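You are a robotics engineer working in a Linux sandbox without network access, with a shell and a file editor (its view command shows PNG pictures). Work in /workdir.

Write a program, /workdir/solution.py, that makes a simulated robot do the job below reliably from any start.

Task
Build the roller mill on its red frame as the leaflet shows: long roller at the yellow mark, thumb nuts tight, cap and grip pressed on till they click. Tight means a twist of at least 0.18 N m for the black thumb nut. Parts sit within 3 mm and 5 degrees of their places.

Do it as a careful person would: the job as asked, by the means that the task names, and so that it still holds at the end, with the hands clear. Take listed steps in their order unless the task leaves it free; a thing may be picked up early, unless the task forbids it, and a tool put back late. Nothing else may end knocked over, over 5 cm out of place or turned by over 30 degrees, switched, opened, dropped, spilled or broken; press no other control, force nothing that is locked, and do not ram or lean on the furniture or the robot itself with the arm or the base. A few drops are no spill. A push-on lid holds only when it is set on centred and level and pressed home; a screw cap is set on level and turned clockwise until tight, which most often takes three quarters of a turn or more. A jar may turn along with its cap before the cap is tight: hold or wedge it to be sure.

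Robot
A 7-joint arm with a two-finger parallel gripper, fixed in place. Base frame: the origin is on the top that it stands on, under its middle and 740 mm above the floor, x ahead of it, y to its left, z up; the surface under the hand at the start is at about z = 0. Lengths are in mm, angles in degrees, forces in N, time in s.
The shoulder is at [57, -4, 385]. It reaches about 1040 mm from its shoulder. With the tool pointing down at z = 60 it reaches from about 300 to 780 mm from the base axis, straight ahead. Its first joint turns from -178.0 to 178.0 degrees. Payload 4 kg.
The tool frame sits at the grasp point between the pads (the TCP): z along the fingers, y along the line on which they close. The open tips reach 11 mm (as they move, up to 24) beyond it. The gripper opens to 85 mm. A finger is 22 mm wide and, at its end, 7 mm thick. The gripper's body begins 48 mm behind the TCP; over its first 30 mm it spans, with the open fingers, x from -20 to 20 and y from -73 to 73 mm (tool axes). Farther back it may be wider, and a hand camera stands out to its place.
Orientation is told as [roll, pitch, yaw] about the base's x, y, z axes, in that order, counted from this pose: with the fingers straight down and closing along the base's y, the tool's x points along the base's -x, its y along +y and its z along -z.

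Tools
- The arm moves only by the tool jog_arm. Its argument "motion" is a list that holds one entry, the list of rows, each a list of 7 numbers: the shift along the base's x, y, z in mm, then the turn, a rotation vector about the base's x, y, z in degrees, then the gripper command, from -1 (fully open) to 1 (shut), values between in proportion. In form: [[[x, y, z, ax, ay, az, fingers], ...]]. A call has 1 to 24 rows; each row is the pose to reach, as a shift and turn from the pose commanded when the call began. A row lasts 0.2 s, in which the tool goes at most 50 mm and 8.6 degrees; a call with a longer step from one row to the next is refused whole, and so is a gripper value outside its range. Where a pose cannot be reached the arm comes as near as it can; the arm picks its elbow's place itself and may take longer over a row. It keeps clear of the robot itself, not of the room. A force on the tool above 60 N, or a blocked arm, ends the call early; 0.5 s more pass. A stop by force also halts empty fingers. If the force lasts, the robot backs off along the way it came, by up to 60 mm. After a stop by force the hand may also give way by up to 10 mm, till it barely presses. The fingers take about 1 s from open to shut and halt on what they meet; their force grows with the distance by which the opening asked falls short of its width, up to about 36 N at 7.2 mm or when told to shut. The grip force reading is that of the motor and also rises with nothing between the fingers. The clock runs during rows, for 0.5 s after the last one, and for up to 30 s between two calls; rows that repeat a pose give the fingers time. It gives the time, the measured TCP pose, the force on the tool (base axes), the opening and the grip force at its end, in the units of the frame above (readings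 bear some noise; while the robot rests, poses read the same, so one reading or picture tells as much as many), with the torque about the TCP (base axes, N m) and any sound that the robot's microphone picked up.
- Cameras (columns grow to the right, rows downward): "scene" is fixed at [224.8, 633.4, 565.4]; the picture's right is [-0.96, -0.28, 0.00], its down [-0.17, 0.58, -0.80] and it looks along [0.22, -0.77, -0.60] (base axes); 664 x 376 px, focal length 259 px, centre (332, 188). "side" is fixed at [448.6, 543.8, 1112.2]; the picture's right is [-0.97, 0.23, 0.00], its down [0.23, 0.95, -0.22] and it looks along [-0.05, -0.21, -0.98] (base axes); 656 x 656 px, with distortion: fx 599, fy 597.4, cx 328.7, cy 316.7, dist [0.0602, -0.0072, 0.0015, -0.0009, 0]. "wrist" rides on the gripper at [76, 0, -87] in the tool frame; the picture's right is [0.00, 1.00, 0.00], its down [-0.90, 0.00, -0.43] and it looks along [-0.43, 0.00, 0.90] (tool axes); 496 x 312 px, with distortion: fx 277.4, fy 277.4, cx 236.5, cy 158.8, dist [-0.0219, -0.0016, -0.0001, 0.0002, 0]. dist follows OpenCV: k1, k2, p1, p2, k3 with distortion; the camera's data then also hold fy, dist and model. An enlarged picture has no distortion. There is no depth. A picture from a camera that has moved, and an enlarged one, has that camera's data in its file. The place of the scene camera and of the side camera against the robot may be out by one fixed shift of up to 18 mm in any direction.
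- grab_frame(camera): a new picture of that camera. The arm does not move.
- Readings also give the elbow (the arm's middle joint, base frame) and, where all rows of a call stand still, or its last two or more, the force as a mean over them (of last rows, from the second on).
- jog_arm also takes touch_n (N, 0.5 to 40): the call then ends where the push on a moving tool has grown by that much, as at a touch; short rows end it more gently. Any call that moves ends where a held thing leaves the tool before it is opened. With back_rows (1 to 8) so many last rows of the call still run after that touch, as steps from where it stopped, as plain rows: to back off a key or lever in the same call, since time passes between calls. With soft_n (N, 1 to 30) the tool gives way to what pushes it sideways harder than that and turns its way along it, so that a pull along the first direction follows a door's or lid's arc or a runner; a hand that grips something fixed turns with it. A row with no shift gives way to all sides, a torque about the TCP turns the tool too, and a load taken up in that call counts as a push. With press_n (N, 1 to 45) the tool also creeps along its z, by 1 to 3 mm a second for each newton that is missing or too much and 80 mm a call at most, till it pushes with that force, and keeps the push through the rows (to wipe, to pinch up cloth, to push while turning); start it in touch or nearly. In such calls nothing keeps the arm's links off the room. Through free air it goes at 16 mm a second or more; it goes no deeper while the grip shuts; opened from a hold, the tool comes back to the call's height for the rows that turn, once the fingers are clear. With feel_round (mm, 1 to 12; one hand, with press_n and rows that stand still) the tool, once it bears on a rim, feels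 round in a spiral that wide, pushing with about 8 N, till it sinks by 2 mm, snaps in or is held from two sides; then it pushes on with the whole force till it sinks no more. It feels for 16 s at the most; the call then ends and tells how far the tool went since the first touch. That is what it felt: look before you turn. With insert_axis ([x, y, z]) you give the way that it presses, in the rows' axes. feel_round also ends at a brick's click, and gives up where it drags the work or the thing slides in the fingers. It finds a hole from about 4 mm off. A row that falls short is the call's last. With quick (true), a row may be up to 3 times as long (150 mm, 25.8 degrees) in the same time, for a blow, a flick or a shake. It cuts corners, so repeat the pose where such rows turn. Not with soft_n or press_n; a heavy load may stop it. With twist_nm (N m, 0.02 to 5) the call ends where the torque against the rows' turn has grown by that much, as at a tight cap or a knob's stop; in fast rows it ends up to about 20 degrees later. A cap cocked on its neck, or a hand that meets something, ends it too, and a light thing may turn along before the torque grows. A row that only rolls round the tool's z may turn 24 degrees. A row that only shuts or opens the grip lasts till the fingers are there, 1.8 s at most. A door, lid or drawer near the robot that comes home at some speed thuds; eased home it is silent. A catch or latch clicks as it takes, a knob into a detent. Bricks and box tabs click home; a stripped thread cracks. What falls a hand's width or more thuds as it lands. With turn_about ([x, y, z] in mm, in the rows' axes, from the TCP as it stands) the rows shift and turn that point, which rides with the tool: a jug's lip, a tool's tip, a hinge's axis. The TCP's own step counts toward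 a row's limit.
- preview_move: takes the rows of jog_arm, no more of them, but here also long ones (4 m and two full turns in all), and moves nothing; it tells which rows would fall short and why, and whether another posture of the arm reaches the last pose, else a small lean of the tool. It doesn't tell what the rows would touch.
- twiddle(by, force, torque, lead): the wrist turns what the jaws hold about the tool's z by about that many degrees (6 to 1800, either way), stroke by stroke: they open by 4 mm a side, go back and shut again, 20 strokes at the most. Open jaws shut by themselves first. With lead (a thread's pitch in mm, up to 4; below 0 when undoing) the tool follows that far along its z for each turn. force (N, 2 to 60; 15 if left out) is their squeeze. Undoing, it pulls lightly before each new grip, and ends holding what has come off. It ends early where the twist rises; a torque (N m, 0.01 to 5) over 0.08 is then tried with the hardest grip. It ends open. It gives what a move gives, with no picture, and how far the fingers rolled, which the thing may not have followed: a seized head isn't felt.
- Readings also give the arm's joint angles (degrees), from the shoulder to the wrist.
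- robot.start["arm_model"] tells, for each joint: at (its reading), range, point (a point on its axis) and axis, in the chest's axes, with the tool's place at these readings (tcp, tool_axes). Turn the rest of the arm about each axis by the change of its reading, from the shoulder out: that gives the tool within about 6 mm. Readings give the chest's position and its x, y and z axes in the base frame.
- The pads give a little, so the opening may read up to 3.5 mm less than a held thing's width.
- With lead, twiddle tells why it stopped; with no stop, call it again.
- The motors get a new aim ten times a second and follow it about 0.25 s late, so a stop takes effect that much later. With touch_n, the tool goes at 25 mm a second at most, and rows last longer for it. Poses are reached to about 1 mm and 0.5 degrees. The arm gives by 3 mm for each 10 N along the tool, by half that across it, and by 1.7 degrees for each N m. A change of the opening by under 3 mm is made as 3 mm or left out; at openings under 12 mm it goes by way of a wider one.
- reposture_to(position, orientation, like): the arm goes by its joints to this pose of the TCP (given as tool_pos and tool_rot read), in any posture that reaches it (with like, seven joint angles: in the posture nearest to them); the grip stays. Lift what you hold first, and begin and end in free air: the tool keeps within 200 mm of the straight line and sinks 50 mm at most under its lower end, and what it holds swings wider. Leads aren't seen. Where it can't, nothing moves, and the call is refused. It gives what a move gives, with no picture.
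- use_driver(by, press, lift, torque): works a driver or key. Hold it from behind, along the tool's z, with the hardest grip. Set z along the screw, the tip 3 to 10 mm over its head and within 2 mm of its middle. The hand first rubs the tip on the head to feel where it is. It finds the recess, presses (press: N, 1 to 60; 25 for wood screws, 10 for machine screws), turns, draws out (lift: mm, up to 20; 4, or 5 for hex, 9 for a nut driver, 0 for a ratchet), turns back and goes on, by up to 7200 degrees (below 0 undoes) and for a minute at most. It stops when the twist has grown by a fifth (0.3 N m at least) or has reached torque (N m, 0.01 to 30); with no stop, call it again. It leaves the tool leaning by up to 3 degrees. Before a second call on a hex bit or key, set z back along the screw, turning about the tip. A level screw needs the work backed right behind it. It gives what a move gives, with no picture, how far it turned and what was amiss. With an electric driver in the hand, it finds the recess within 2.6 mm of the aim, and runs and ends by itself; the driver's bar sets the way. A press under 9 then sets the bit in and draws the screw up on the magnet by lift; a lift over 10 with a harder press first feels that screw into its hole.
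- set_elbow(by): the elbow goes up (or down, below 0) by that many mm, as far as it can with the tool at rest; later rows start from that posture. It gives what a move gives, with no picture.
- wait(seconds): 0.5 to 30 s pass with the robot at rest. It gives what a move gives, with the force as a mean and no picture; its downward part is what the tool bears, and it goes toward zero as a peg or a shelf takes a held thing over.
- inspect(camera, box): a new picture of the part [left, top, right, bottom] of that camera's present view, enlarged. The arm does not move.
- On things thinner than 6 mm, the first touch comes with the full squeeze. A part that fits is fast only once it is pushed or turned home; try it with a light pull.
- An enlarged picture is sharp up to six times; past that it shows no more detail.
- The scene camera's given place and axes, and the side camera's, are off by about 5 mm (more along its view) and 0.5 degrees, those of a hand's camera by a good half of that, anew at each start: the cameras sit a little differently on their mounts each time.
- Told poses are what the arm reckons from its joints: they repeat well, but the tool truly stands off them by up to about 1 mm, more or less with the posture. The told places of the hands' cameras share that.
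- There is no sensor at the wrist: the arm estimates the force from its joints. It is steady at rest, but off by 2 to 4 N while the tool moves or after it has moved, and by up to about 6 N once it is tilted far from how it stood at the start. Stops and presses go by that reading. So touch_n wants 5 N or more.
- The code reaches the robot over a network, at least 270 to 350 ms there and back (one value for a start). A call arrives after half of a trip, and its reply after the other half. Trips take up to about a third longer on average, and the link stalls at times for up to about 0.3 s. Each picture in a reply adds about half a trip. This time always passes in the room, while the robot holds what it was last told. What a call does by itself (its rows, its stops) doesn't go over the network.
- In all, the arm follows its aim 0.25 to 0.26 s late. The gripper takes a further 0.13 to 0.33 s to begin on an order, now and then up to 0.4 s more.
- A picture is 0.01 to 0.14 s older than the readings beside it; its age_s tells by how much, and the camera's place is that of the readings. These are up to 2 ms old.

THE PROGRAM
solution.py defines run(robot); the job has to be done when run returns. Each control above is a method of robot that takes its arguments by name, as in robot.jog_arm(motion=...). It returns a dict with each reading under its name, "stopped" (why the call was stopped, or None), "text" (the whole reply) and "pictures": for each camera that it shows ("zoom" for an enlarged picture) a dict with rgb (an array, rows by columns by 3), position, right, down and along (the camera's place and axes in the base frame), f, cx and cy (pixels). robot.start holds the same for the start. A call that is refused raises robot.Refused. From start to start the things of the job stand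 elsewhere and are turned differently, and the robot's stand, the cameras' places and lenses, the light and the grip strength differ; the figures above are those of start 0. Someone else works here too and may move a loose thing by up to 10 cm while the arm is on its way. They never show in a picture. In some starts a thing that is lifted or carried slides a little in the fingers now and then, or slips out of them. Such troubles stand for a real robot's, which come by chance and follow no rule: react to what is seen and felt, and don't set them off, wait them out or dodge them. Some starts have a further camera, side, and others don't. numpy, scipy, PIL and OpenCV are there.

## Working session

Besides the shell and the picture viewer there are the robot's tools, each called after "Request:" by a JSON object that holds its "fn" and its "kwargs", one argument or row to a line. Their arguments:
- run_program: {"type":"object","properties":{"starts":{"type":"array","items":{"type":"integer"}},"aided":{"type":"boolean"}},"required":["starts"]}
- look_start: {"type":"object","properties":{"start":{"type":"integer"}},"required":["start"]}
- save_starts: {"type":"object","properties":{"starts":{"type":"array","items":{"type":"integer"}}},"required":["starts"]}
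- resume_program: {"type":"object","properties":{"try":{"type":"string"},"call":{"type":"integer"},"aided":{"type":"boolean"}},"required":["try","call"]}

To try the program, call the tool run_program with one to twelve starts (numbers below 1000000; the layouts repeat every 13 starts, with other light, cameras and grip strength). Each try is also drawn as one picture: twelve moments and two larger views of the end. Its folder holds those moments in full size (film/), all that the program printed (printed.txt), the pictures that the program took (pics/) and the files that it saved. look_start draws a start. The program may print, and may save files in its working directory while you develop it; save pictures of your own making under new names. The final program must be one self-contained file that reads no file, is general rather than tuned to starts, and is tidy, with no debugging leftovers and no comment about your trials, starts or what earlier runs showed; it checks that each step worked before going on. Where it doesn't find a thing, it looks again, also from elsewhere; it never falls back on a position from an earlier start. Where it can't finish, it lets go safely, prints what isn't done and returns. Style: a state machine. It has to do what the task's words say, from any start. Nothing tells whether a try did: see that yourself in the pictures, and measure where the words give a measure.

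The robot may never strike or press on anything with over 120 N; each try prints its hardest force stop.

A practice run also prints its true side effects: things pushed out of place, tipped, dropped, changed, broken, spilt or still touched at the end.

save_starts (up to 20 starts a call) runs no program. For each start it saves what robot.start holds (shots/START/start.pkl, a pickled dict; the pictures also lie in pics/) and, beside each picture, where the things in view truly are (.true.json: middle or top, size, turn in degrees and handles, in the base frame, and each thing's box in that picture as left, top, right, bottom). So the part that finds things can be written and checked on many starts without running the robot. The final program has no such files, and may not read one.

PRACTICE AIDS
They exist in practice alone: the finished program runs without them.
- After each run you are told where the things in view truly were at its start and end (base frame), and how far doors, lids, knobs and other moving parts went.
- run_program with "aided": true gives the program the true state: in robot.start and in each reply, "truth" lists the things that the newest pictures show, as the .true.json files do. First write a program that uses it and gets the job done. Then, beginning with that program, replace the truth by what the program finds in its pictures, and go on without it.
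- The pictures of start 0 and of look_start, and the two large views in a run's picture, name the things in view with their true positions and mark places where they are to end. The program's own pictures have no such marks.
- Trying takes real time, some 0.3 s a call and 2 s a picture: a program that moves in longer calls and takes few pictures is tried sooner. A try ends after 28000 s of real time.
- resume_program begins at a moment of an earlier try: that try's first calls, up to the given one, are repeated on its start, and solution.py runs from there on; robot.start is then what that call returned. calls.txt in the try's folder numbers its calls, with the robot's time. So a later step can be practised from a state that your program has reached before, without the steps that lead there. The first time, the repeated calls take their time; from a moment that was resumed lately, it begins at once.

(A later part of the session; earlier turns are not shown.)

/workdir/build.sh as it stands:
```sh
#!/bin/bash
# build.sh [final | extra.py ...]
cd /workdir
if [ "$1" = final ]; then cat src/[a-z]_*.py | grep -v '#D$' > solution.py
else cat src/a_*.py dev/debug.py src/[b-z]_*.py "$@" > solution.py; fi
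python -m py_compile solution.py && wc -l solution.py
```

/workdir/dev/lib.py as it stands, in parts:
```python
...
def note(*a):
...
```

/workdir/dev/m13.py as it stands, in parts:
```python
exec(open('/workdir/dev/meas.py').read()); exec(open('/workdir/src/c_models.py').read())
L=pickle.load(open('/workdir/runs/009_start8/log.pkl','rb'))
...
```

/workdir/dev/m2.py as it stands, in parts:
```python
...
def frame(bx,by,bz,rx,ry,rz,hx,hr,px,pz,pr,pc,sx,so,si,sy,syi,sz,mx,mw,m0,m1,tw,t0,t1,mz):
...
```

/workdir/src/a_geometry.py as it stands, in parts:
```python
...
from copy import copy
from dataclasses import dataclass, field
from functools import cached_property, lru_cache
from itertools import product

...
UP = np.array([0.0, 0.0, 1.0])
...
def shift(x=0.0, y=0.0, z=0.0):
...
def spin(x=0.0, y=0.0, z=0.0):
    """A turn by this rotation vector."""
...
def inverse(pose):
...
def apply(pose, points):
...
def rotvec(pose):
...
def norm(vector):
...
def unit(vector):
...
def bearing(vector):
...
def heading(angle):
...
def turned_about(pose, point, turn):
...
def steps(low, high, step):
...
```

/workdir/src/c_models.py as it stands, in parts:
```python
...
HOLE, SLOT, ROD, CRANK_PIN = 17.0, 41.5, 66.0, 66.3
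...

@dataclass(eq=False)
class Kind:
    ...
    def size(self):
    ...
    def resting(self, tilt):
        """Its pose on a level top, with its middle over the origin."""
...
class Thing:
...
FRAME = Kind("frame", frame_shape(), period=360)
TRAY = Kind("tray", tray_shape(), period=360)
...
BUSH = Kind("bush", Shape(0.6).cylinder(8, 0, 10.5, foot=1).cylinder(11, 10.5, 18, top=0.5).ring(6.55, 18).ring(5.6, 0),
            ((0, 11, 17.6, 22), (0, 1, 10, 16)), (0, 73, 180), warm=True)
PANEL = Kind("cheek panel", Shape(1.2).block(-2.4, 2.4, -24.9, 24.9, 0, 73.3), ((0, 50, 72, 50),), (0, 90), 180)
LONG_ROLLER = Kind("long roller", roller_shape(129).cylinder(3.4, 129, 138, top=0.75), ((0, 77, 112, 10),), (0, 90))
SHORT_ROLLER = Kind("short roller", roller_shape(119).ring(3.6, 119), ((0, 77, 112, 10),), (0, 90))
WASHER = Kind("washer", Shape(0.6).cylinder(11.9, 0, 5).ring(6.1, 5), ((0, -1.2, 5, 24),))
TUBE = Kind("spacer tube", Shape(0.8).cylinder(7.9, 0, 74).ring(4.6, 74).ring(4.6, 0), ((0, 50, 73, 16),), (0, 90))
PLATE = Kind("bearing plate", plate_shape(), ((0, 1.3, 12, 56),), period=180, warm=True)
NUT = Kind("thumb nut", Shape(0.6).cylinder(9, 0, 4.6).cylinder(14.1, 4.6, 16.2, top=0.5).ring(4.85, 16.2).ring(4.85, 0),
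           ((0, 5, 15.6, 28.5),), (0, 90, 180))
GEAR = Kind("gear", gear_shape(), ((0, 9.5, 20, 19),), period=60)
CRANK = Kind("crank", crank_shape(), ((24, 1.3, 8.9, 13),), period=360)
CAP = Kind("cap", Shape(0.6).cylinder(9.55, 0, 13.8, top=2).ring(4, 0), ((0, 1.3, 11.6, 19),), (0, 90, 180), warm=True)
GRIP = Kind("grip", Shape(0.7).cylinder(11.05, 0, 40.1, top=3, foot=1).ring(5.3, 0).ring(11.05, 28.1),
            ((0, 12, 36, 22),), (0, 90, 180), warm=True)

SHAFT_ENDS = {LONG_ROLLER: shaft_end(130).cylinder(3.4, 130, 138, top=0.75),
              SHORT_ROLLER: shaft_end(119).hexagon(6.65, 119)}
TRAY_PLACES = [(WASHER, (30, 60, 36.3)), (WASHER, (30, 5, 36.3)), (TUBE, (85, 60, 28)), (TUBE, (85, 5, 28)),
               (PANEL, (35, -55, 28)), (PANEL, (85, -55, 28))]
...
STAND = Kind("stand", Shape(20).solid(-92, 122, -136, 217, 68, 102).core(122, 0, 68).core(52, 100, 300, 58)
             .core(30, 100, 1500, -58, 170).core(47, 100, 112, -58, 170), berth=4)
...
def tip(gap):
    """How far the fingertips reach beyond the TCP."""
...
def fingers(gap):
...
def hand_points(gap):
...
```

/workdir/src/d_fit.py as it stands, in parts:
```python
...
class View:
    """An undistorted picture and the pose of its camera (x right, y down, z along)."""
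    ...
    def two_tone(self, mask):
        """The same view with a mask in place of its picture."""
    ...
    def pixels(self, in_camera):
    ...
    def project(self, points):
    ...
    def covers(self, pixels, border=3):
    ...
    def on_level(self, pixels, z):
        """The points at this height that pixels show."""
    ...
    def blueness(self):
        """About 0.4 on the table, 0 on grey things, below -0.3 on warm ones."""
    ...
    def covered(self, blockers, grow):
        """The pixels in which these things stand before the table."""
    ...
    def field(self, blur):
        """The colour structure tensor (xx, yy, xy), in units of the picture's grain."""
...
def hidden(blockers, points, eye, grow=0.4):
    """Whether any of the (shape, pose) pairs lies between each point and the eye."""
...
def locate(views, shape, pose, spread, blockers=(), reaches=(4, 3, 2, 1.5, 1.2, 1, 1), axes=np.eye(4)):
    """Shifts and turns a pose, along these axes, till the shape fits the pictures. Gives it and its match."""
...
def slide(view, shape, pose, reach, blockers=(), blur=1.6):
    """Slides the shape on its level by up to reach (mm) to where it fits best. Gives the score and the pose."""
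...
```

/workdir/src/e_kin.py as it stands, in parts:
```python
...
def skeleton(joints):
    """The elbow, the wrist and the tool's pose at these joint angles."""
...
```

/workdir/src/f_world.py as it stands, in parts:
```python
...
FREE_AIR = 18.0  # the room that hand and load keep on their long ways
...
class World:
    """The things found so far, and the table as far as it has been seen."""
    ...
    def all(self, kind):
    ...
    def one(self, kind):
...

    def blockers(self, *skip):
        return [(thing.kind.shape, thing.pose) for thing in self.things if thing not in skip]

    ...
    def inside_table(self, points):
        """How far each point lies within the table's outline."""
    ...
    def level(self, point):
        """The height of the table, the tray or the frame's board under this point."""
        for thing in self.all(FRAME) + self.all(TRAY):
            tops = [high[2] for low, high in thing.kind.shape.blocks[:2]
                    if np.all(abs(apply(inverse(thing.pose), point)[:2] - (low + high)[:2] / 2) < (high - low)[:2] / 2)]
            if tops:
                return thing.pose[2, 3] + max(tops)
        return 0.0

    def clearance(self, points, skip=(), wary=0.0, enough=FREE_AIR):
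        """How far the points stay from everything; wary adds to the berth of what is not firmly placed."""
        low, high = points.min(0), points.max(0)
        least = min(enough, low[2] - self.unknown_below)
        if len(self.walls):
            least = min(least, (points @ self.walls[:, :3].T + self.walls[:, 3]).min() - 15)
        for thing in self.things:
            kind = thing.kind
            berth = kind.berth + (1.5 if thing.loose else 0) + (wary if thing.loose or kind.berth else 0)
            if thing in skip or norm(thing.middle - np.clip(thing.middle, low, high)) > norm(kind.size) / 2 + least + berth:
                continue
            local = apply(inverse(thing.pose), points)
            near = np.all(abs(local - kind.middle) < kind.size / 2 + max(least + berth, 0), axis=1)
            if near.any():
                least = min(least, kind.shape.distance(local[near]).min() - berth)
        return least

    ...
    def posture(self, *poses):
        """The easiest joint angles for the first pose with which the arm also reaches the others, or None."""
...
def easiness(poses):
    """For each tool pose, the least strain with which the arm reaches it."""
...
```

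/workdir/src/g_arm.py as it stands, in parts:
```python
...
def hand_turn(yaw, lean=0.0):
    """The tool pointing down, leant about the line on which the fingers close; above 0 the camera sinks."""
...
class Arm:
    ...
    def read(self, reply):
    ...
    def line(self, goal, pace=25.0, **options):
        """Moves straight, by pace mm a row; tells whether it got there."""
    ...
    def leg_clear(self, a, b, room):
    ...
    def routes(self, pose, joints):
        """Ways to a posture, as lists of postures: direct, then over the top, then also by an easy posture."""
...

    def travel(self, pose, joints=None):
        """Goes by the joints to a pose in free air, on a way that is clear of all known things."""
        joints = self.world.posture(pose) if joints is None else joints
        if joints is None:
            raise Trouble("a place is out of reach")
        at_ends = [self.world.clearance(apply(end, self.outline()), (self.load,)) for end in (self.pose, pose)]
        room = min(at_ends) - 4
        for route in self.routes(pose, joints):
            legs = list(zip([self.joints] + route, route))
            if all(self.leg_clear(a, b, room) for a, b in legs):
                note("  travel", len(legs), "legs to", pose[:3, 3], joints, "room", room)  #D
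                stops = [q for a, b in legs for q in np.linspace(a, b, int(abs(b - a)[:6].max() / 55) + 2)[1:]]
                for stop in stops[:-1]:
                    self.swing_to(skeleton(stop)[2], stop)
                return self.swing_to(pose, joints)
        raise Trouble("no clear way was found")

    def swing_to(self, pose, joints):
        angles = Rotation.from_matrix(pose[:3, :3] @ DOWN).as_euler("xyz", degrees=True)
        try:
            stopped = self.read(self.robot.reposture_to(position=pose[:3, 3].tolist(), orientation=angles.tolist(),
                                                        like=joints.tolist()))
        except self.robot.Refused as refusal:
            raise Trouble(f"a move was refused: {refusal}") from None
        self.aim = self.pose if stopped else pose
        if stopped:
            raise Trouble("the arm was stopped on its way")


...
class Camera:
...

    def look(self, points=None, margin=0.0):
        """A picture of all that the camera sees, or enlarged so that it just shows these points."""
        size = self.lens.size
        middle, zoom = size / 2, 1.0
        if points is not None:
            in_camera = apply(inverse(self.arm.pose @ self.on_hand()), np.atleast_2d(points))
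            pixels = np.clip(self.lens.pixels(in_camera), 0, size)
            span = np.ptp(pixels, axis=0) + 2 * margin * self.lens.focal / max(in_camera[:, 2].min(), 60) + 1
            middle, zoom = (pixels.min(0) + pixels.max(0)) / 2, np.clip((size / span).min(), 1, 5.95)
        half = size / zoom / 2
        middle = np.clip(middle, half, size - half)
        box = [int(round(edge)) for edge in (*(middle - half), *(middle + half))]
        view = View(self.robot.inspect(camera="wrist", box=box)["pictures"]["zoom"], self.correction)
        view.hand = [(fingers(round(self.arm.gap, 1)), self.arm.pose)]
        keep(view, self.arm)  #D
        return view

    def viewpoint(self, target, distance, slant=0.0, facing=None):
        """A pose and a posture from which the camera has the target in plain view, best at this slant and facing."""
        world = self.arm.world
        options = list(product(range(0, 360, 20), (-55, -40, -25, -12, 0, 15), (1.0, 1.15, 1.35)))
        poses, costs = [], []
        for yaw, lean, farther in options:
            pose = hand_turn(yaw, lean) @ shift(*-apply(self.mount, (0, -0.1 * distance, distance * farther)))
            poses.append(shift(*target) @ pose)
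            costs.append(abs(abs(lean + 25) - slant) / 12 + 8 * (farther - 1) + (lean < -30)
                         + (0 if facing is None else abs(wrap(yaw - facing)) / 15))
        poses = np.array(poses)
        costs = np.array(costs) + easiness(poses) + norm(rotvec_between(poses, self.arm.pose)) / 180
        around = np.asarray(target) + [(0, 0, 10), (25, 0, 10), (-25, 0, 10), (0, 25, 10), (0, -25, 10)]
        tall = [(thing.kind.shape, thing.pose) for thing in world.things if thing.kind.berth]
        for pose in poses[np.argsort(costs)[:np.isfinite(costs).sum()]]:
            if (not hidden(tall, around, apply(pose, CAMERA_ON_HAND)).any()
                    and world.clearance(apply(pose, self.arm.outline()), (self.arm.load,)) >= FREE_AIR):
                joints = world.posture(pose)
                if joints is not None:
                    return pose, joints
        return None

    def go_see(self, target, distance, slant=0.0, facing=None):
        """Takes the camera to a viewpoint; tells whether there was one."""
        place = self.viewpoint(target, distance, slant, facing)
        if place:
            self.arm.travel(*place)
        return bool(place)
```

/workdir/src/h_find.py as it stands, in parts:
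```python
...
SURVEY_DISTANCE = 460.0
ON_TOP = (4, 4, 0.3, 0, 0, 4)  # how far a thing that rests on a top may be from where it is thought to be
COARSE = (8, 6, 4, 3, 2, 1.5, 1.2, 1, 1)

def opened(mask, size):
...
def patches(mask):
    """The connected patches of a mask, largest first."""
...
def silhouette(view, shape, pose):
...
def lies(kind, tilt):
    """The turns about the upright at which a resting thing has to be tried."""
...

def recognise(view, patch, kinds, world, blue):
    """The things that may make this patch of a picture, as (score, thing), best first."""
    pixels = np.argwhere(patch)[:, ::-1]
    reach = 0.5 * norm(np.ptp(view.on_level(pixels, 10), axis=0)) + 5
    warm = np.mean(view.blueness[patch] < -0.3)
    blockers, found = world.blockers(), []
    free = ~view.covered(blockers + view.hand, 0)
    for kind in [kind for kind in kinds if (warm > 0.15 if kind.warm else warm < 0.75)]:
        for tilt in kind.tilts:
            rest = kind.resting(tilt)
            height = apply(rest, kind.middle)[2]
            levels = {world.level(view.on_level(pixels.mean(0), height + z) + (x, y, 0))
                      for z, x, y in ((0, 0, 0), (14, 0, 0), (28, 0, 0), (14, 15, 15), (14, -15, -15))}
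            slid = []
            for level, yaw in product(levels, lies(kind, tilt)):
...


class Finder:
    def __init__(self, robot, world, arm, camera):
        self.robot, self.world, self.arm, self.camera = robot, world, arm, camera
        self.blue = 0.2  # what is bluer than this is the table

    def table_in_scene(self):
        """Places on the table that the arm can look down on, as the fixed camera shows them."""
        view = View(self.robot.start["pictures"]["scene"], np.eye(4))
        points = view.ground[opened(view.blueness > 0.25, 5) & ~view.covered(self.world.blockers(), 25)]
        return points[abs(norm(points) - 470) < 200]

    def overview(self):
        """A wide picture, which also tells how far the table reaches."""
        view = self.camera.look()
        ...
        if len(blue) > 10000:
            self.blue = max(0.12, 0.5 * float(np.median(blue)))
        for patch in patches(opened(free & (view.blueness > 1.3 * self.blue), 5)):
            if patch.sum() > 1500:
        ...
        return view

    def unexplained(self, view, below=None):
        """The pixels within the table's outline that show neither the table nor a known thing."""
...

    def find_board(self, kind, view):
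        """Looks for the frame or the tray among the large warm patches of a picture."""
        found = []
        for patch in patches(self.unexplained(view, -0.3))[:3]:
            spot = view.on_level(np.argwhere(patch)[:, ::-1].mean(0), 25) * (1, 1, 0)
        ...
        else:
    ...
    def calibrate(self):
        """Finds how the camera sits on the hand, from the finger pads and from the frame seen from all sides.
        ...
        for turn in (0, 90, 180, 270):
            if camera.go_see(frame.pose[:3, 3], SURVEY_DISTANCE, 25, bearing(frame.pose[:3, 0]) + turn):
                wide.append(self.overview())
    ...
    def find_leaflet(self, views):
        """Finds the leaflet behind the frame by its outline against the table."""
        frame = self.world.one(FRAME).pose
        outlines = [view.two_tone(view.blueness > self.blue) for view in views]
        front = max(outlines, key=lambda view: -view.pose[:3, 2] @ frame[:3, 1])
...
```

View /workdir/view/c.png

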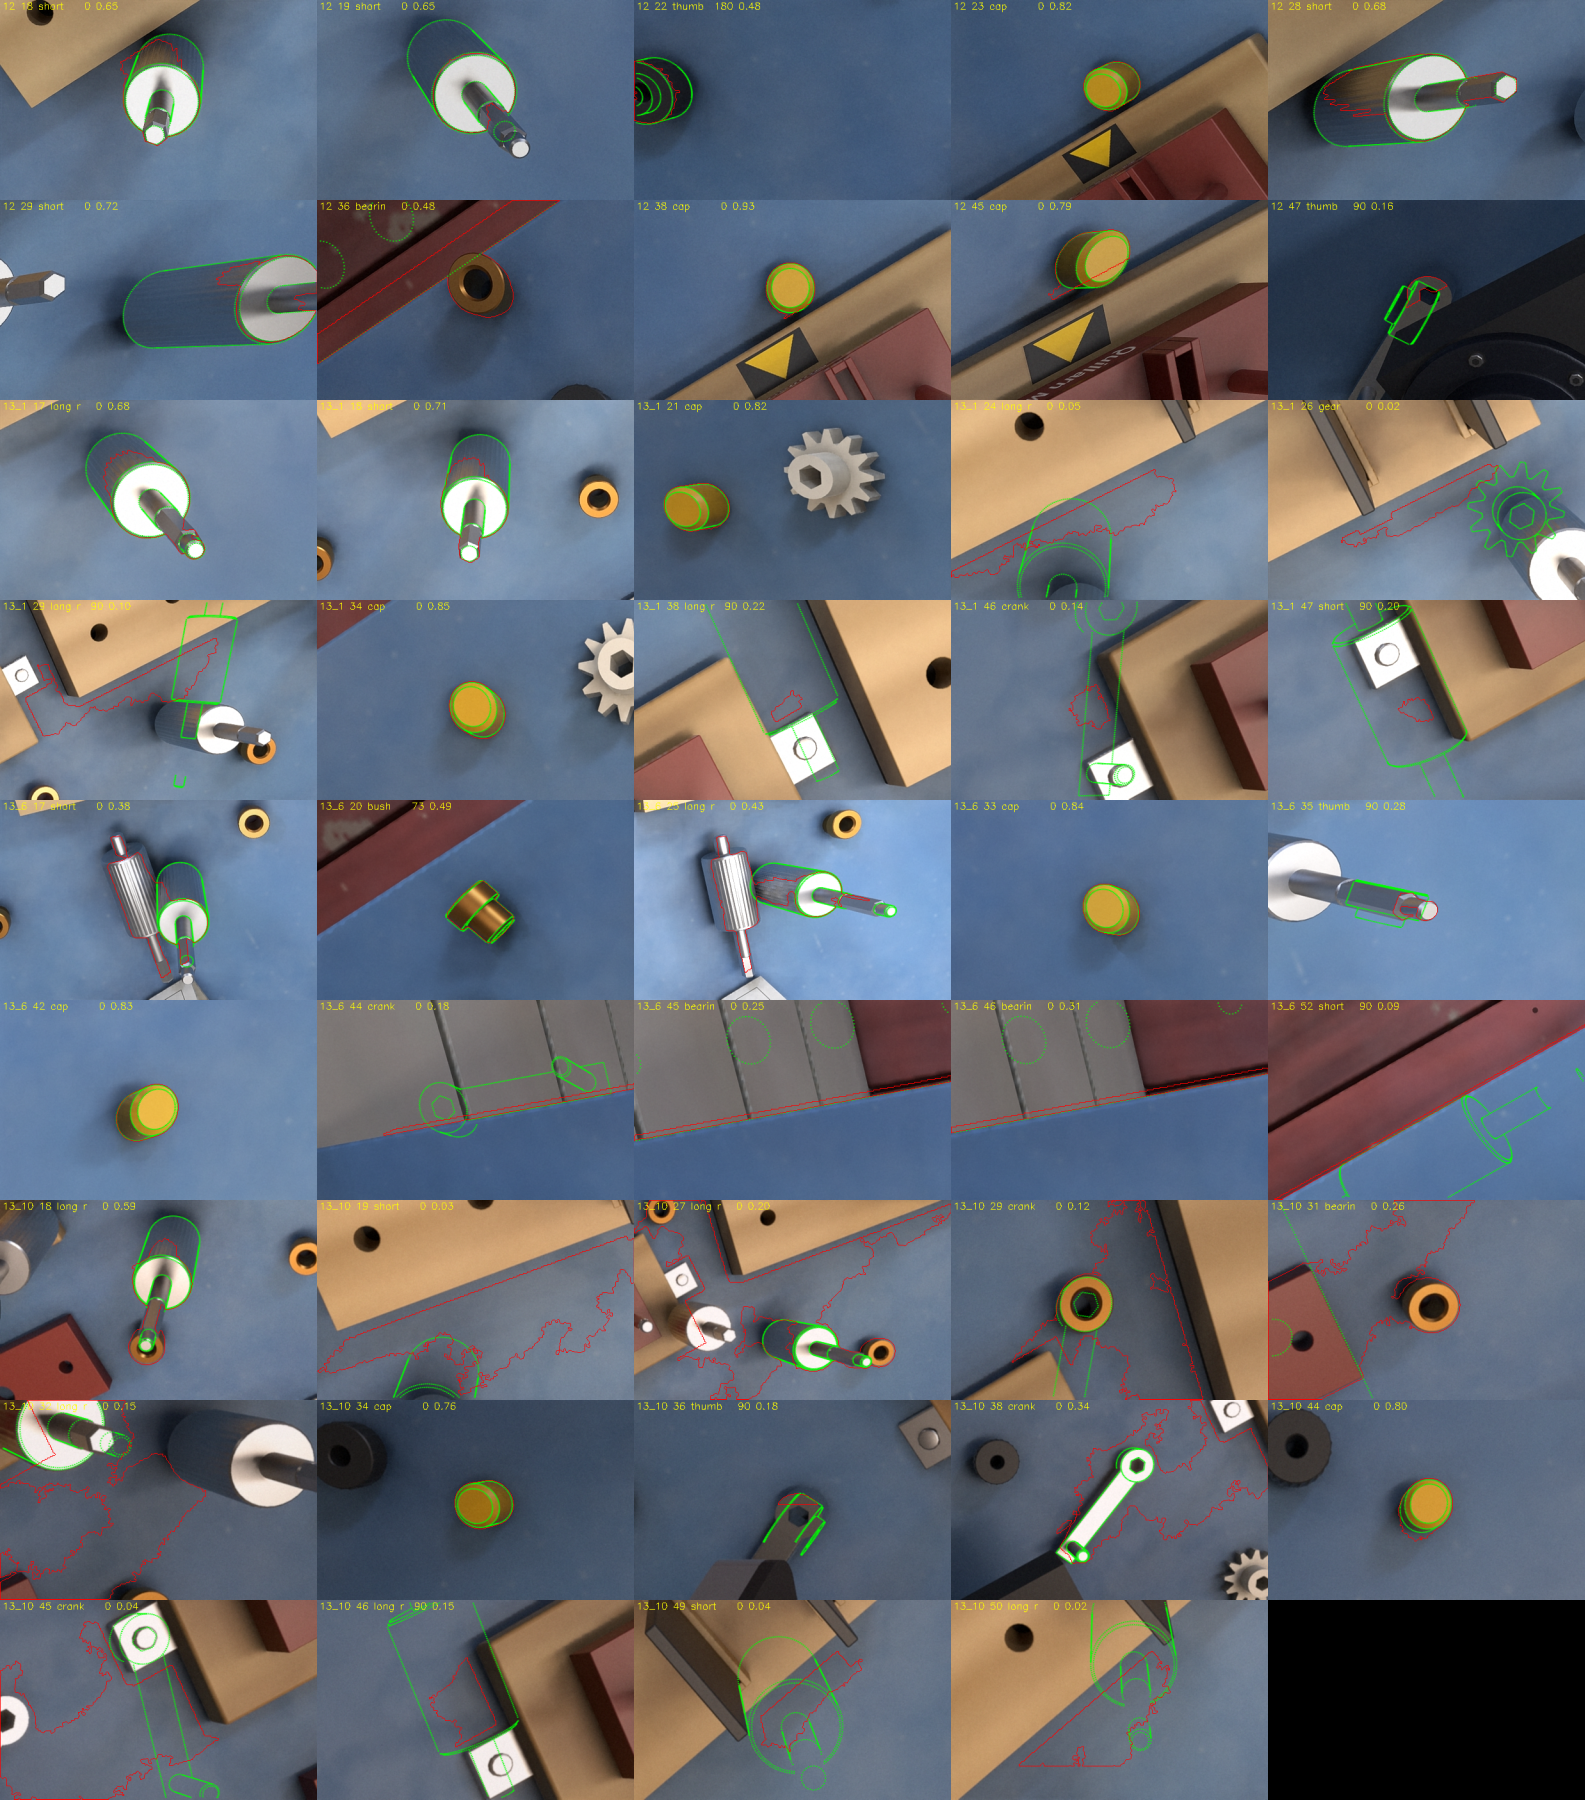

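```bash
cd /workdir; python - <<'E'
p='/workdir/src/h_find.py'; s=open(p).read()
a=s.index('def recognise'); b=s.index('class Finder')
s=s[:a]+'''def recognise(view, pixel, reach, kinds, world):
    """The things that may rest within reach (mm) of what a pixel shows, as (score, thing), best first."""
    blockers, found = world.blockers(), []
    free = ~view.covered(blockers + view.hand, 0) | view.covered([(t.kind.shape, t.pose) for t in world.tops()], 0)
    for kind, tilt in [(kind, tilt) for kind in kinds for tilt in kind.tilts]:
        rest = kind.resting(tilt)
        height = apply(rest, kind.middle)[2]
        levels = {world.level(view.on_level(pixel, height + 14) + reach * heading(a)) for a in range(0, 360, 45)}
        slid = []
        for level, yaw in product(levels | {0.0}, lies(kind, tilt)):
            pose = shift(*view.on_level(pixel, level + height) - UP * height) @ spin(z=yaw) @ rest
            score, pose = slide(view, kind.shape, pose, reach + 0.25 * norm(kind.size), blur=2.0)
            if world.bears(Thing(kind, pose), level):
                slid.append((score, pose))
        for _, pose in sorted(slid, key=lambda pair: -pair[0])[:3]:
            pose, match = locate([view], kind.shape, pose, (2, 2, 0.5, 0, 0, 6), blockers)
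            mask = silhouette(view, kind.shape, pose)
            inner = view.blueness[mask & free]
            if len(inner) > 0.45 * mask.sum() and view.covers(view.project(apply(pose, kind.corners)), -5).all():
                coloured = np.mean(inner < -0.2) if kind.warm else np.mean(inner > -0.3)
                solid = 1 if kind in MIRRORS else np.mean(inner < 0.3)
                score = match * min(1, coloured + 0.25) * min(1, solid + 0.25) * (1 if tilt < 180 else 0.92)
                found.append((score, Thing(kind, pose)))
    return sorted(found, key=lambda pair: -pair[0])


'''+s[b:]
a=s.index('    def table_in_scene'); b=s.index('    def overview')
s=s[:a]+'''    def table_in_scene(self):
        """The middle of the table within the arm's reach, as the fixed camera shows it."""
        view = View(self.robot.start["pictures"]["scene"], np.eye(4))
        points = view.ground[opened(view.blueness > 0.22, 5) & ~view.covered(self.world.blockers(), 25)]
        cells = np.unique(np.rint(points[abs(norm(points) - 520) < 220] / 30), axis=0) * 30
        return cells.mean(0) if len(cells) else self.arm.pose[:3, 3] * (1, 1, 0)

'''+s[b:]
s=s.replace("self.blue = 0.2  # what is bluer than this is the table","self.blue = 0.4  # the table's blueness")
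s=s.replace("self.blue = max(0.12, 0.5 * float(np.median(blue)))","self.blue = float(np.median(blue))")
s=s.replace("view.blueness > 1.3 * self.blue","view.blueness > 0.65 * self.blue")
s=s.replace("view.two_tone(view.blueness > self.blue)","view.two_tone(view.blueness > 0.45 * self.blue)")
a=s.index('    def unexplained'); b=s.index('    def find_board')
s=s[:a]+'''    def unexplained(self, view, odd):
        """Those of the odd pixels that lie within the table's outline and show no known thing."""
        ground = view.ground[::2, ::2]
        outline = self.world.table[:, :2]
        inside = np.ones(ground.shape[:2], bool)
        for a, b in zip(outline, np.roll(outline, -1, axis=0)):
            inside &= (ground[..., :2] - a) @ unit((a[1] - b[1], b[0] - a[0])) > 5
        return opened(odd & inside.repeat(2, 0).repeat(2, 1) & ~view.covered(view.hand + self.world.blockers(), 3.5), 3)

    def survey(self, focus, study, done, slant=8.0):
        """Looks over the table, from the focus outward, and studies each picture until done() holds."""
        grid = np.array([(x, y, 0.0) for x, y in product(range(-870, 900, 30), repeat=2) if np.hypot(x, y) < 920])
        target = focus * (1, 1, 0)
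        for _ in range(16):
            if done():
                break
            grid = grid[norm(grid - target) > 45]
            if self.camera.go_see(target, SURVEY_DISTANCE, slant):
                view = self.overview()
                study(view)
                screens = view.hand + self.world.blockers(*self.world.loose(), *self.world.tops())
                grid = grid[~view.covers(view.project(grid), 30) | (norm(grid - view.eye) > 650)
                            | hidden(screens, grid, view.eye, 8)]
            todo = grid[self.world.inside_table(grid) > 10]
            todo = todo[~hidden([(STAND.shape, np.eye(4))], todo, (0, 0, 1e5))]
            if not len(todo):
                break
            target = todo[np.argmax((norm(todo[:, None] - todo) < 160) @ np.exp(-norm(todo - focus) / 250))]
        return done()

    def find_parts(self, view, kinds):
        """Recognises what stands out from the table in a wide picture."""
        tensor = view.field(1.0)
        edgy = cv2.dilate(np.uint8(tensor[..., 0] + tensor[..., 1] > 5), np.ones((5, 5), np.uint8)) > 0
        level = cv2.morphologyEx(cv2.GaussianBlur(view.blueness, (0, 0), 2), cv2.MORPH_CLOSE, np.ones((25, 25), np.uint8))
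        odd = edgy & (view.blueness < np.maximum(0.25 * self.blue, np.minimum(level, self.blue) - 0.14))
        cut_off = view.covered(view.hand, 7) | ~np.pad(np.ones(view.size[::-1] - 8, bool), 4)
        for _ in range(30):
            patch = next(iter(patches(self.unexplained(view, odd))), None)
            if patch is None:
                return
            points = view.on_level(np.argwhere(patch)[:, ::-1], 10)
            area = patch.sum() * (norm(points.mean(0) - view.eye) / view.focal) ** 2
            if area < 90:
                return
            warm = np.mean(view.blueness[patch] < -0.25)
            likely = [kind for kind in kinds if (warm > 0.15 if kind.warm else warm < 0.7)]
            if (area > 16000 or np.any(patch & cut_off) or norm(points.mean(0)) > 930
                    or not self.identify(points, likely)):
                odd &= ~patch

    def identify(self, points, kinds):
        """Looks closely at the place of these points and adds the thing that rests there, if any."""
        found, reach = [], 0.5 * norm(np.ptp(points, axis=0))
        for small, margin in ((True, 22), (False, 72)):
            sized = [kind for kind in kinds if (kind.size.max() < 50) == small]
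            if sized and not (found and found[0][0] > 0.55):
                view = self.camera.look(points, margin)
                found += recognise(view, view.project(points.mean(0))[0], reach, sized, self.world)
                found.sort(key=lambda pair: -pair[0])
        note("  identify", view.number if kinds else None, points.mean(0), [(t.kind.name, round(t.tilt), round(float(s), 2)) for s, t in found[:9:2]])  #D
        if not found or found[0][0] < GOOD_MATCH:
            return False
        thing = found[0][1]
        if thing.kind in SHAFT_ENDS and thing.tilt < 10:
            ends = {kind: self.shaft_end(Thing(kind, thing.pose), (1, 1, 0.5, 0, 0, 6))[1] for kind in SHAFT_ENDS}
            thing.kind = max(ends, key=ends.get)
            note("    ends", list(ends.values()))  #D
        self.world.things.append(thing)
        note("found", thing.kind.name, thing.middle, thing.tilt)  #D
        return True

    def search_tops(self, kinds):
        """Looks for parts that rest on the frame or the tray, where no blue lies behind them."""
        for top in self.world.tops():
            if self.camera.go_see(top.pose[:3, 3], SURVEY_DISTANCE, 12):
                low, high = top.kind.shape.blocks[0]
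                for x, y in product(steps(low[0] + 20, high[0] - 20, 60), steps(low[1] + 20, high[1] - 20, 60)):
                    corners = apply(top.pose, [(x - 25, y - 25, high[2] + 10), (x + 25, y + 25, high[2] + 10)])
                    if kinds():
                        self.identify(corners, kinds())

    def shaft_end(self, roller, spread, skip=()):
        """The pose of a standing roller as the hexagon of its shaft shows it, and the match."""
        shape = SHAFT_ENDS[roller.kind]
        view = self.camera.look(apply(roller.pose, shape.points), 6, 7)
        blockers = self.world.blockers(roller, *skip)
        return max((locate([view], shape, roller.pose @ spin(z=yaw), spread, blockers, COARSE[1:])
                    for yaw in range(-30, 30, 10)), key=lambda pair: pair[1])

    def refit(self, thing, spread=ON_TOP):
        """Looks at a thing again and corrects its pose; tells whether it is still there."""
        shape, blockers = thing.kind.shape, self.world.blockers(thing)
        view = self.camera.look(thing.corners, 12)
        starts = [thing.pose] + [slide(view, shape, thing.pose @ spin(z=yaw), 9, blockers, 2.0)[1]
                                 for yaw in (range(-30, 30, 10) if thing.kind is GEAR else [0])]
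        pose, match = max((locate([view], shape, start, spread, blockers, COARSE[1:]) for start in starts),
                          key=lambda pair: pair[1])
        note("  refit", view.number, thing.kind.name, "match", match, "by", apply(pose, thing.kind.middle) - thing.middle, rotvec(pose @ inverse(thing.pose)))  #D
        if match >= GOOD_MATCH:
            thing.pose = pose
        return match >= GOOD_MATCH

'''+s[b:]
s=s.replace("self.unexplained(view, -0.3)","self.unexplained(view, view.blueness < -0.3)")
s=s.replace('''ON_TOP = (4, 4, 0.3, 0, 0, 4)  # how far a thing that rests on a top may be from where it is thought to be
''','''GOOD_MATCH = 0.4  # the share of a model's edges that the picture has to show
ON_TOP = (3, 3, 0.1, 0, 0, 4)  # how far a resting thing may be from where it is thought to be
''')
s=s.replace('''            if camera.go_see(frame.pose[:3, 3], SURVEY''','''            if camera.go_see(frame.pose[:3, 3], SURVEY''')
open(p,'w').write(s)

p='/workdir/src/c_models.py'; s=open(p).read()
s=s.replace("SHAFT_ENDS = {","MIRRORS = (LONG_ROLLER, SHORT_ROLLER, TUBE)  # their flanks take on the colours round them\nSHAFT_ENDS = {")
s=s.replace("((0, 1.3, 12, 56),), period=180","((0, 1.5, 12, 56), (-30, 1.5, 12, 56), (30, 1.5, 12, 56)), period=180")
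s=s.replace("((0, -1.2, 5, 24),))","((0, 0, 5, 24),))")
open(p,'w').write(s)

p='/workdir/src/f_world.py'; s=open(p).read()
s=s.replace('''    def blockers(self''','''    def loose(self, kind=None):
        return [thing for thing in self.things if thing.loose and kind in (None, thing.kind)]

    def tops(self):
        return self.all(FRAME) + self.all(TRAY)

    def blockers(self''')
s=s.replace("for thing in self.all(FRAME) + self.all(TRAY):","for thing in self.tops():")
s=s.replace('''    def clearance(self''','''    def bears(self, thing, level):
        """Whether a thing can rest there, at this level, without being inside another one."""
        under = [self.level(thing.middle + 5 * heading(a)) for a in range(0, 360, 90)]
        inside = any(other.kind.shape.distance(apply(inverse(other.pose), [thing.middle]))[0] < 0 for other in self.things
                     if norm(other.middle - thing.middle) < norm(other.kind.size))
        return level in under and not inside and self.inside_table([thing.middle])[0] > 3

    def clearance(self''')
open(p,'w').write(s)

p='/workdir/src/g_arm.py'; s=open(p).read()
s=s.replace('''    def look(self, points=None, margin=0.0):
        """A picture of all that the camera sees, or enlarged so that it just shows these points."""''','''    def look(self, points=None, margin=0.0, finest=4.5):
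        """A picture of all that the camera sees, or of these points, enlarged to at most so many pixels a mm."""''')
s=s.replace('''            span = np.ptp(pixels, axis=0) + 2 * margin * self.lens.focal / max(in_camera[:, 2].min(), 60) + 1
            middle, zoom = (pixels.min(0) + pixels.max(0)) / 2, np.clip((size / span).min(), 1, 5.95)
''','''            scale = self.lens.focal / max(in_camera[:, 2].mean(), 60)
            span = np.ptp(pixels, axis=0) + 2 * margin * scale + 1
            middle, zoom = (pixels.min(0) + pixels.max(0)) / 2, np.clip(min(*size / span, finest / scale), 1, 5.95)
''')
a=s.index('    def travel(self'); b=s.index('    def swing_to')
s=s[:a]+'''    def travel(self, pose, joints):
        """Goes by the joints to a pose in free air, on a way that is clear of all known things; tells if there is one."""
        at_ends = [self.world.clearance(apply(end, self.outline()), (self.load,)) for end in (self.pose, pose)]
        room = min(at_ends) - 4
        for route in self.routes(pose, joints):
            legs = list(zip([self.joints] + route, route))
            if all(self.leg_clear(a, b, room) for a, b in legs):
                note("  travel", len(legs), "legs to", pose[:3, 3], joints, "room", room)  #D
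                stops = [q for a, b in legs for q in np.linspace(a, b, int(abs(b - a)[:6].max() / 55) + 2)[1:]]
                for stop in stops[:-1]:
                    self.swing_to(skeleton(stop)[2], stop)
                self.swing_to(pose, joints)
                return True
        note("  no route to", pose[:3, 3], joints)  #D
        return False

'''+s[b:]
s=s.replace('''    def viewpoint(self, target, distance, slant=0.0, facing=None):
        """A pose and a posture from which the camera has the target in plain view, best at this slant and facing."""''','''    def viewpoints(self, target, distance, slant, facing):
        """Poses and postures from which the camera has the target in plain view, best at this slant and facing."""''')
s=s.replace('''                if joints is not None:
                    return pose, joints
        return None
''','''                if joints is not None:
                    yield pose, joints
''')
s=s.replace('''        place = self.viewpoint(target, distance, slant, facing)
        if place:
            self.arm.travel(*place)
        return bool(place)
''','''        return any(self.arm.travel(*place) for place in islice(self.viewpoints(target, distance, slant, facing), 5))
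''')
open(p,'w').write(s)
p='/workdir/src/a_geometry.py'; s=open(p).read()
s=s.replace('from itertools import product','from itertools import islice, product').replace("from functools","from enum import Enum, auto\nfrom functools").replace("dataclass, field","dataclass")
open(p,'w').write(s)
E
cat > src/i_plan.py <<'E'
# ---------------------------------------------------------------- planning holds and ways

TOUCH_ROOM = 0.8  # the least room between the hand and what it is not to touch
MOST_LEAN = 60


@dataclass
class Reach:
    """A pose of the hand at a thing, and the pose in free air from which it goes there in a straight line."""
    pose: np.ndarray
    gate: np.ndarray
    joints: np.ndarray  # at the gate
    opening: float


@dataclass
class Move:
    """How a thing is taken, and where it is put down for a new hold if it can't go straight to its seat."""
    thing: Thing
    width: float
    reach: Reach
    way_out: np.ndarray
    stage: list = None


@lru_cache(maxsize=None)
def holds(kind, lean):
    """The ways to hold a kind with the tool at this lean to its axis, as (cost, its pose in the tool, width)."""
    found = []
    sine, cosine = abs(heading(lean)[1::-1])
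    for number, (x, low, high, width) in enumerate(kind.pinches):
        contact = np.linspace((x, 0, low), (x, 0, high), 30)
        for aside, deeper in product((0, -4, 4, -8, 8), (-4, -3, -2, -1, 0, 1.5, 3, 4.5, 6, 8)):
            depth = cosine * (high - low) / 2 + deeper
            tool = shift(*contact.mean(0)) @ hand_turn(0, lean) @ shift(aside, 0, depth - tip(width))
            across, _, along = apply(inverse(tool), contact).T
            share = np.mean((abs(across) < 10.5) & (along < tip(width) + 0.01 - 2.5 * sine))
            if share * (high - low) >= min(0.6 * (high - low), 12):
                hands = [(round(width + 1.5), 0), (round(width + 10), 0), (round(width + 10), 8), (round(width + 10), 20)]
                points = np.vstack([fingers(gap).skin - UP * back for gap, back in hands])
                if kind.shape.distance(apply(tool, points)).min() > 0.4:
                    cost = 0.25 * abs(deeper - 6 * sine) + 0.08 * abs(aside) + 2 * (1 - share) + 1.2 * min(number, 1)
                    found.append((cost, inverse(tool), width))
    return sorted(found, key=lambda hold: hold[0])


def alike(kind, pose):
    """The poses in which a thing looks the same and can be held across."""
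    level = abs(pose[2, 2]) > 0.95
    period = kind.period if kind.period in (180, 360) else 15 if level else 180
    return np.array([pose @ spin(z=turn) for turn in range(0, 360, period)])


def lowest_tip(hand, width):
    return apply(hand, [(x, y, tip(width)) for x in (-11, 11) for y in (-width / 2, width / 2)])[:, 2].min()


class Planner:
    def __init__(self, world):
        self.world = world
        self.wary = 0.0

    def gate(self, pose, way, points, least, thing, passing):
        """The first pose along this way at which the points are in free air, if the passing ones touch nothing."""
        for distance in np.arange(6, 220, 6.0):
            moved = shift(*way * distance) @ pose
            if distance >= least and self.world.clearance(apply(moved, points), thing) >= FREE_AIR:
                return moved
            if self.world.clearance(apply(moved, passing), self.taken, self.wary, TOUCH_ROOM) < TOUCH_ROOM:
                return None
        return None

    def fits(self, pose, gaps):
        points = np.vstack([hand_points(round(gap)) for gap in gaps])
        return self.world.clearance(apply(pose, points), self.taken, self.wary, TOUCH_ROOM) >= TOUCH_ROOM

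    def taking(self, thing, poses, width):
        """The easiest of these poses at which the hand can take the thing: (reach, way out), or None."""
        costs = easiness(poses)
        for opening, pose in product((width + 13, width + 8), poses[np.argsort(costs)[:np.isfinite(costs).sum()]]):
            if not self.fits(pose, (width, opening)):
                continue
            fingers_open, fingers_shut = hand_points(round(opening)), hand_points(round(width))
            gate = self.gate(pose, -pose[:3, 2], fingers_open, 48, (), fingers_open)
            load = apply(inverse(pose) @ thing.pose, thing.kind.shape.skin)
            loaded = np.vstack([fingers_shut, load])
            socketed = thing.corners[:, 2].min() > 25
            ways = [UP] + [unit(UP + heading(a)) for a in range(0, 360, 45) if not socketed]
            for way in ways if gate is not None else ():
                way_out = self.gate(pose, way, loaded, 24, self.taken, fingers_shut if socketed else loaded)
                joints = None if way_out is None else self.world.posture(gate, pose, way_out)
                if joints is not None:
                    return Reach(pose, gate, joints, opening), way_out
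        return None

    def placing(self, thing, hold, width, targets, height, turn=0.0):
        """The easiest way to put a held thing at one of the targets from this height above it, or None.

        The fingers let go a little above the target where they need the room; turn is how far the hand must be free to turn.
        """
        self.taken = (thing,)
        poses = np.array(targets) @ inverse(hold)
        costs = easiness(poses) + easiness(shift(z=height) @ poses)
        loaded = np.vstack([hand_points(round(width)), apply(hold, thing.kind.shape.skin)])
        for above, opening, k in product((0, 1, 2.5, 4.5), (width + 10, width + 6), np.argsort(costs)[:np.isfinite(costs).sum()]):
            pose = shift(z=above) @ poses[k]
            turned = [turned_about(pose, targets[k][:3, 3], spin(z=angle)) for angle in {-turn, -turn / 2, 0, turn / 2, turn}]
            if all(self.fits(each, (width, opening)) for each in turned):
                gate = self.gate(pose, UP, loaded, height - above, self.taken, hand_points(round(opening)))
                joints = None if gate is None else self.world.posture(gate, *turned)
                if joints is not None:
                    return Reach(pose, gate, joints, opening)
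        return None

    def move(self, thing, targets, height, most_lean, turn=0.0):
        """A way to take a thing that also serves to put it at one of the targets, or None."""
        self.taken = (thing,)
        sources, options = alike(thing.kind, thing.pose), []
        for lean, flip in product(np.arange(-180, 180, 7.5), (0, 180) if thing.kind.period in (180, 360) else (0,)):
            at_source, at_target = (np.degrees(np.arccos(-(np.array(poses) @ spin(z=flip) @ hand_turn(0, lean))[:, 2, 2].round(6)))
                                    for poses in (sources, targets))
            if at_source.min() > MOST_LEAN or at_target.min() > most_lean:
                continue
            usable = []
            for cost, hold, width in holds(thing.kind, lean):
                hold = hold @ spin(z=flip)
                poses = sources[at_source <= MOST_LEAN] @ inverse(hold)
                if (lowest_tip(poses[0], width) > self.world.level(thing.middle) + 1.25
                        and lowest_tip(targets[np.argmin(at_target)] @ inverse(hold), width) > 0.3):
                    usable.append((cost + at_source.min() / 15 + at_target.min() / 15, poses, hold, width))
            ease = easiness(usable[0][1]).min() if usable else np.inf
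            options += [(cost + ease, *rest) for cost, *rest in usable[:4] + usable[4:20:3] if np.isfinite(ease)]
        for _, poses, hold, width in sorted(options, key=lambda option: option[0]):
            taking = self.taking(thing, poses, width)
            if taking and self.placing(thing, hold, width, targets, height, turn):
                return Move(thing, width, *taking)
        return None

    def free_spots(self, thing):
        """Places on the bare table with room round them, where the arm works easily."""
        spots = np.array([heading(a) * radius for a, radius in product(range(-90, 100, 4), range(400, 640, 30))])
        spots = spots[self.world.inside_table(spots) > 70]
        room = np.array([self.world.clearance(spot + [(0, 0, 1.0), (0, 0, 15.0), (0, 0, 60.0)], (thing,), 0, 110, False)
                         for spot in spots])
        chosen = []
        for k in np.argsort(norm(spots - thing.middle) / 30 - room):
            if room[k] > 0.5 * thing.kind.size[:2].max() + 25 and all(norm(spots[k] - spot) > 70 for spot in chosen):
                chosen.append(spots[k])
        return chosen[:4]

    def plan(self, thing, step, seats):
        """The next move that brings a thing toward its seat, or None."""
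        for self.wary in (6.0, 0.0):
            direct = self.move(thing, seats, step.entry + LOOK_HEIGHT, step.most_lean, step.turn)
            if direct:
                return direct
        tilts = [tilt for tilt in (0, 90) if tilt <= thing.tilt + 20 and thing.kind is not PANEL]
        for tilt, self.wary, spot in product(tilts, (6.0, 0.0), self.free_spots(thing)):
            yaws = bearing(spot) + np.array([90, 270] if tilt else [0])
            rests = [shift(*spot) @ spin(z=yaw) @ thing.kind.resting(tilt) for yaw in yaws]
            stage = [rest @ spin(z=turn) for rest, turn in product(rests, range(0, 360, 180 if tilt else 30))]
            move = self.move(thing, stage, 25, MOST_LEAN)
            if move:
                move.stage = stage
                return move
        return None


E
python - <<'E'
p='/workdir/src/f_world.py'; s=open(p).read()
s=s.replace("def clearance(self, points, skip=(), wary=0.0, enough=FREE_AIR):","def clearance(self, points, skip=(), wary=0.0, enough=FREE_AIR, table=True):")
s=s.replace("least = min(enough, low[2] - self.unknown_below)","least = min(enough, low[2] - self.unknown_below) if table else enough")
open(p,'w').write(s)
E
cat > src/j_steps.py <<'E'
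# ---------------------------------------------------------------- the leaflet's steps

LOOK_HEIGHT = 34.0  # from this far above the mill the camera sees under a held part
CRANK_TURN = 60.0


@dataclass(eq=False)
class Step:
    name: str
    kind: Kind
    at: tuple  # its place on its carrier
    entry: float  # how far above that place it first meets the mill
    carrier: "Step" = None  # the frame if none
    most_lean: float = 30.0
    turn: float = 0.0  # how far the hand has to turn with it
    thing: Thing = None  # the part, once it is in place


def leaflet_steps():
    def pair(kind, offset, z, entry, **more):
        return [Step(f"{kind.name} at the {side} side", kind, (x, 0, z), entry, **more)
                for side, x in (("marked", offset), ("other", -offset))]

    def on_rollers(name, kind, z, entries, **more):
        return [Step(f"{name} on the {roller.kind.name}", kind, (0, 0, z), entry, roller, **more)
                for roller, entry in zip(rollers, entries)]

    bushes = pair(BUSH, HOLE, 19.5, 10.5)
    rollers = [Step(kind.name, kind, (0, 0, 4), 14, bush) for kind, bush in zip((LONG_ROLLER, SHORT_ROLLER), bushes)]
    crank = Step("crank", CRANK, (0, 0, 120), 18, rollers[0])
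    return [*bushes, *pair(PANEL, SLOT, 30, 11.5), *rollers, *on_rollers("washer", WASHER, 74, (64, 45)),
            *pair(TUBE, ROD, 30, 96.3), Step("bearing plate", PLATE, (0, 0, 104), 57.5),
            *on_rollers("upper bush", BUSH, 82, (56, 37)), *pair(NUT, ROD, 116, 10.3, most_lean=1, turn=90),
            *on_rollers("gear", GEAR, 100, (38, 19), most_lean=16, turn=30), crank,
            Step("grip", GRIP, (CRANK_PIN, 0, 9), 27, crank, most_lean=1), Step("cap", CAP, (0, 0, 130), 8, rollers[0], most_lean=1)]


E
cat > dev/x4.py <<'E'
def run(robot):
    world=World(); arm=Arm(robot,world); cam=Camera(robot,arm); fi=Finder(robot,world,arm,cam)
    arm.line(shift(z=max(0,380-arm.pose[2,3]))@arm.aim)
    fi.survey(fi.table_in_scene(),lambda v: fi.find_board(FRAME,v),lambda: world.one(FRAME))
    fr=world.one(FRAME)
    fi.find_leaflet(fi.calibrate())
    fi.survey(apply(fr.pose,(280,0,0)),lambda v: fi.find_board(TRAY,v),lambda: world.one(TRAY))
    for k,p in TRAY_PLACES: world.things.append(Thing(k,world.one(TRAY).pose@shift(*p)))
    st=leaflet_steps()
    missing=lambda: list({s.kind for s in st if len(world.loose(s.kind))<sum(x.kind is s.kind for x in st)})
    kinds=[BUSH,CAP,GRIP,PLATE,NUT,GEAR,CRANK,LONG_ROLLER,SHORT_ROLLER]
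    if not fi.survey(fr.pose[:3,3],lambda v: fi.find_parts(v,kinds),lambda: not missing()):
        note('missing',[k.name for k in missing()]); fi.search_tops(missing)
    note('END missing',[k.name for k in missing()],len(world.loose()))
    cam.look()
E
./build.sh dev/x4.py
```

```text
1424 solution.py
```

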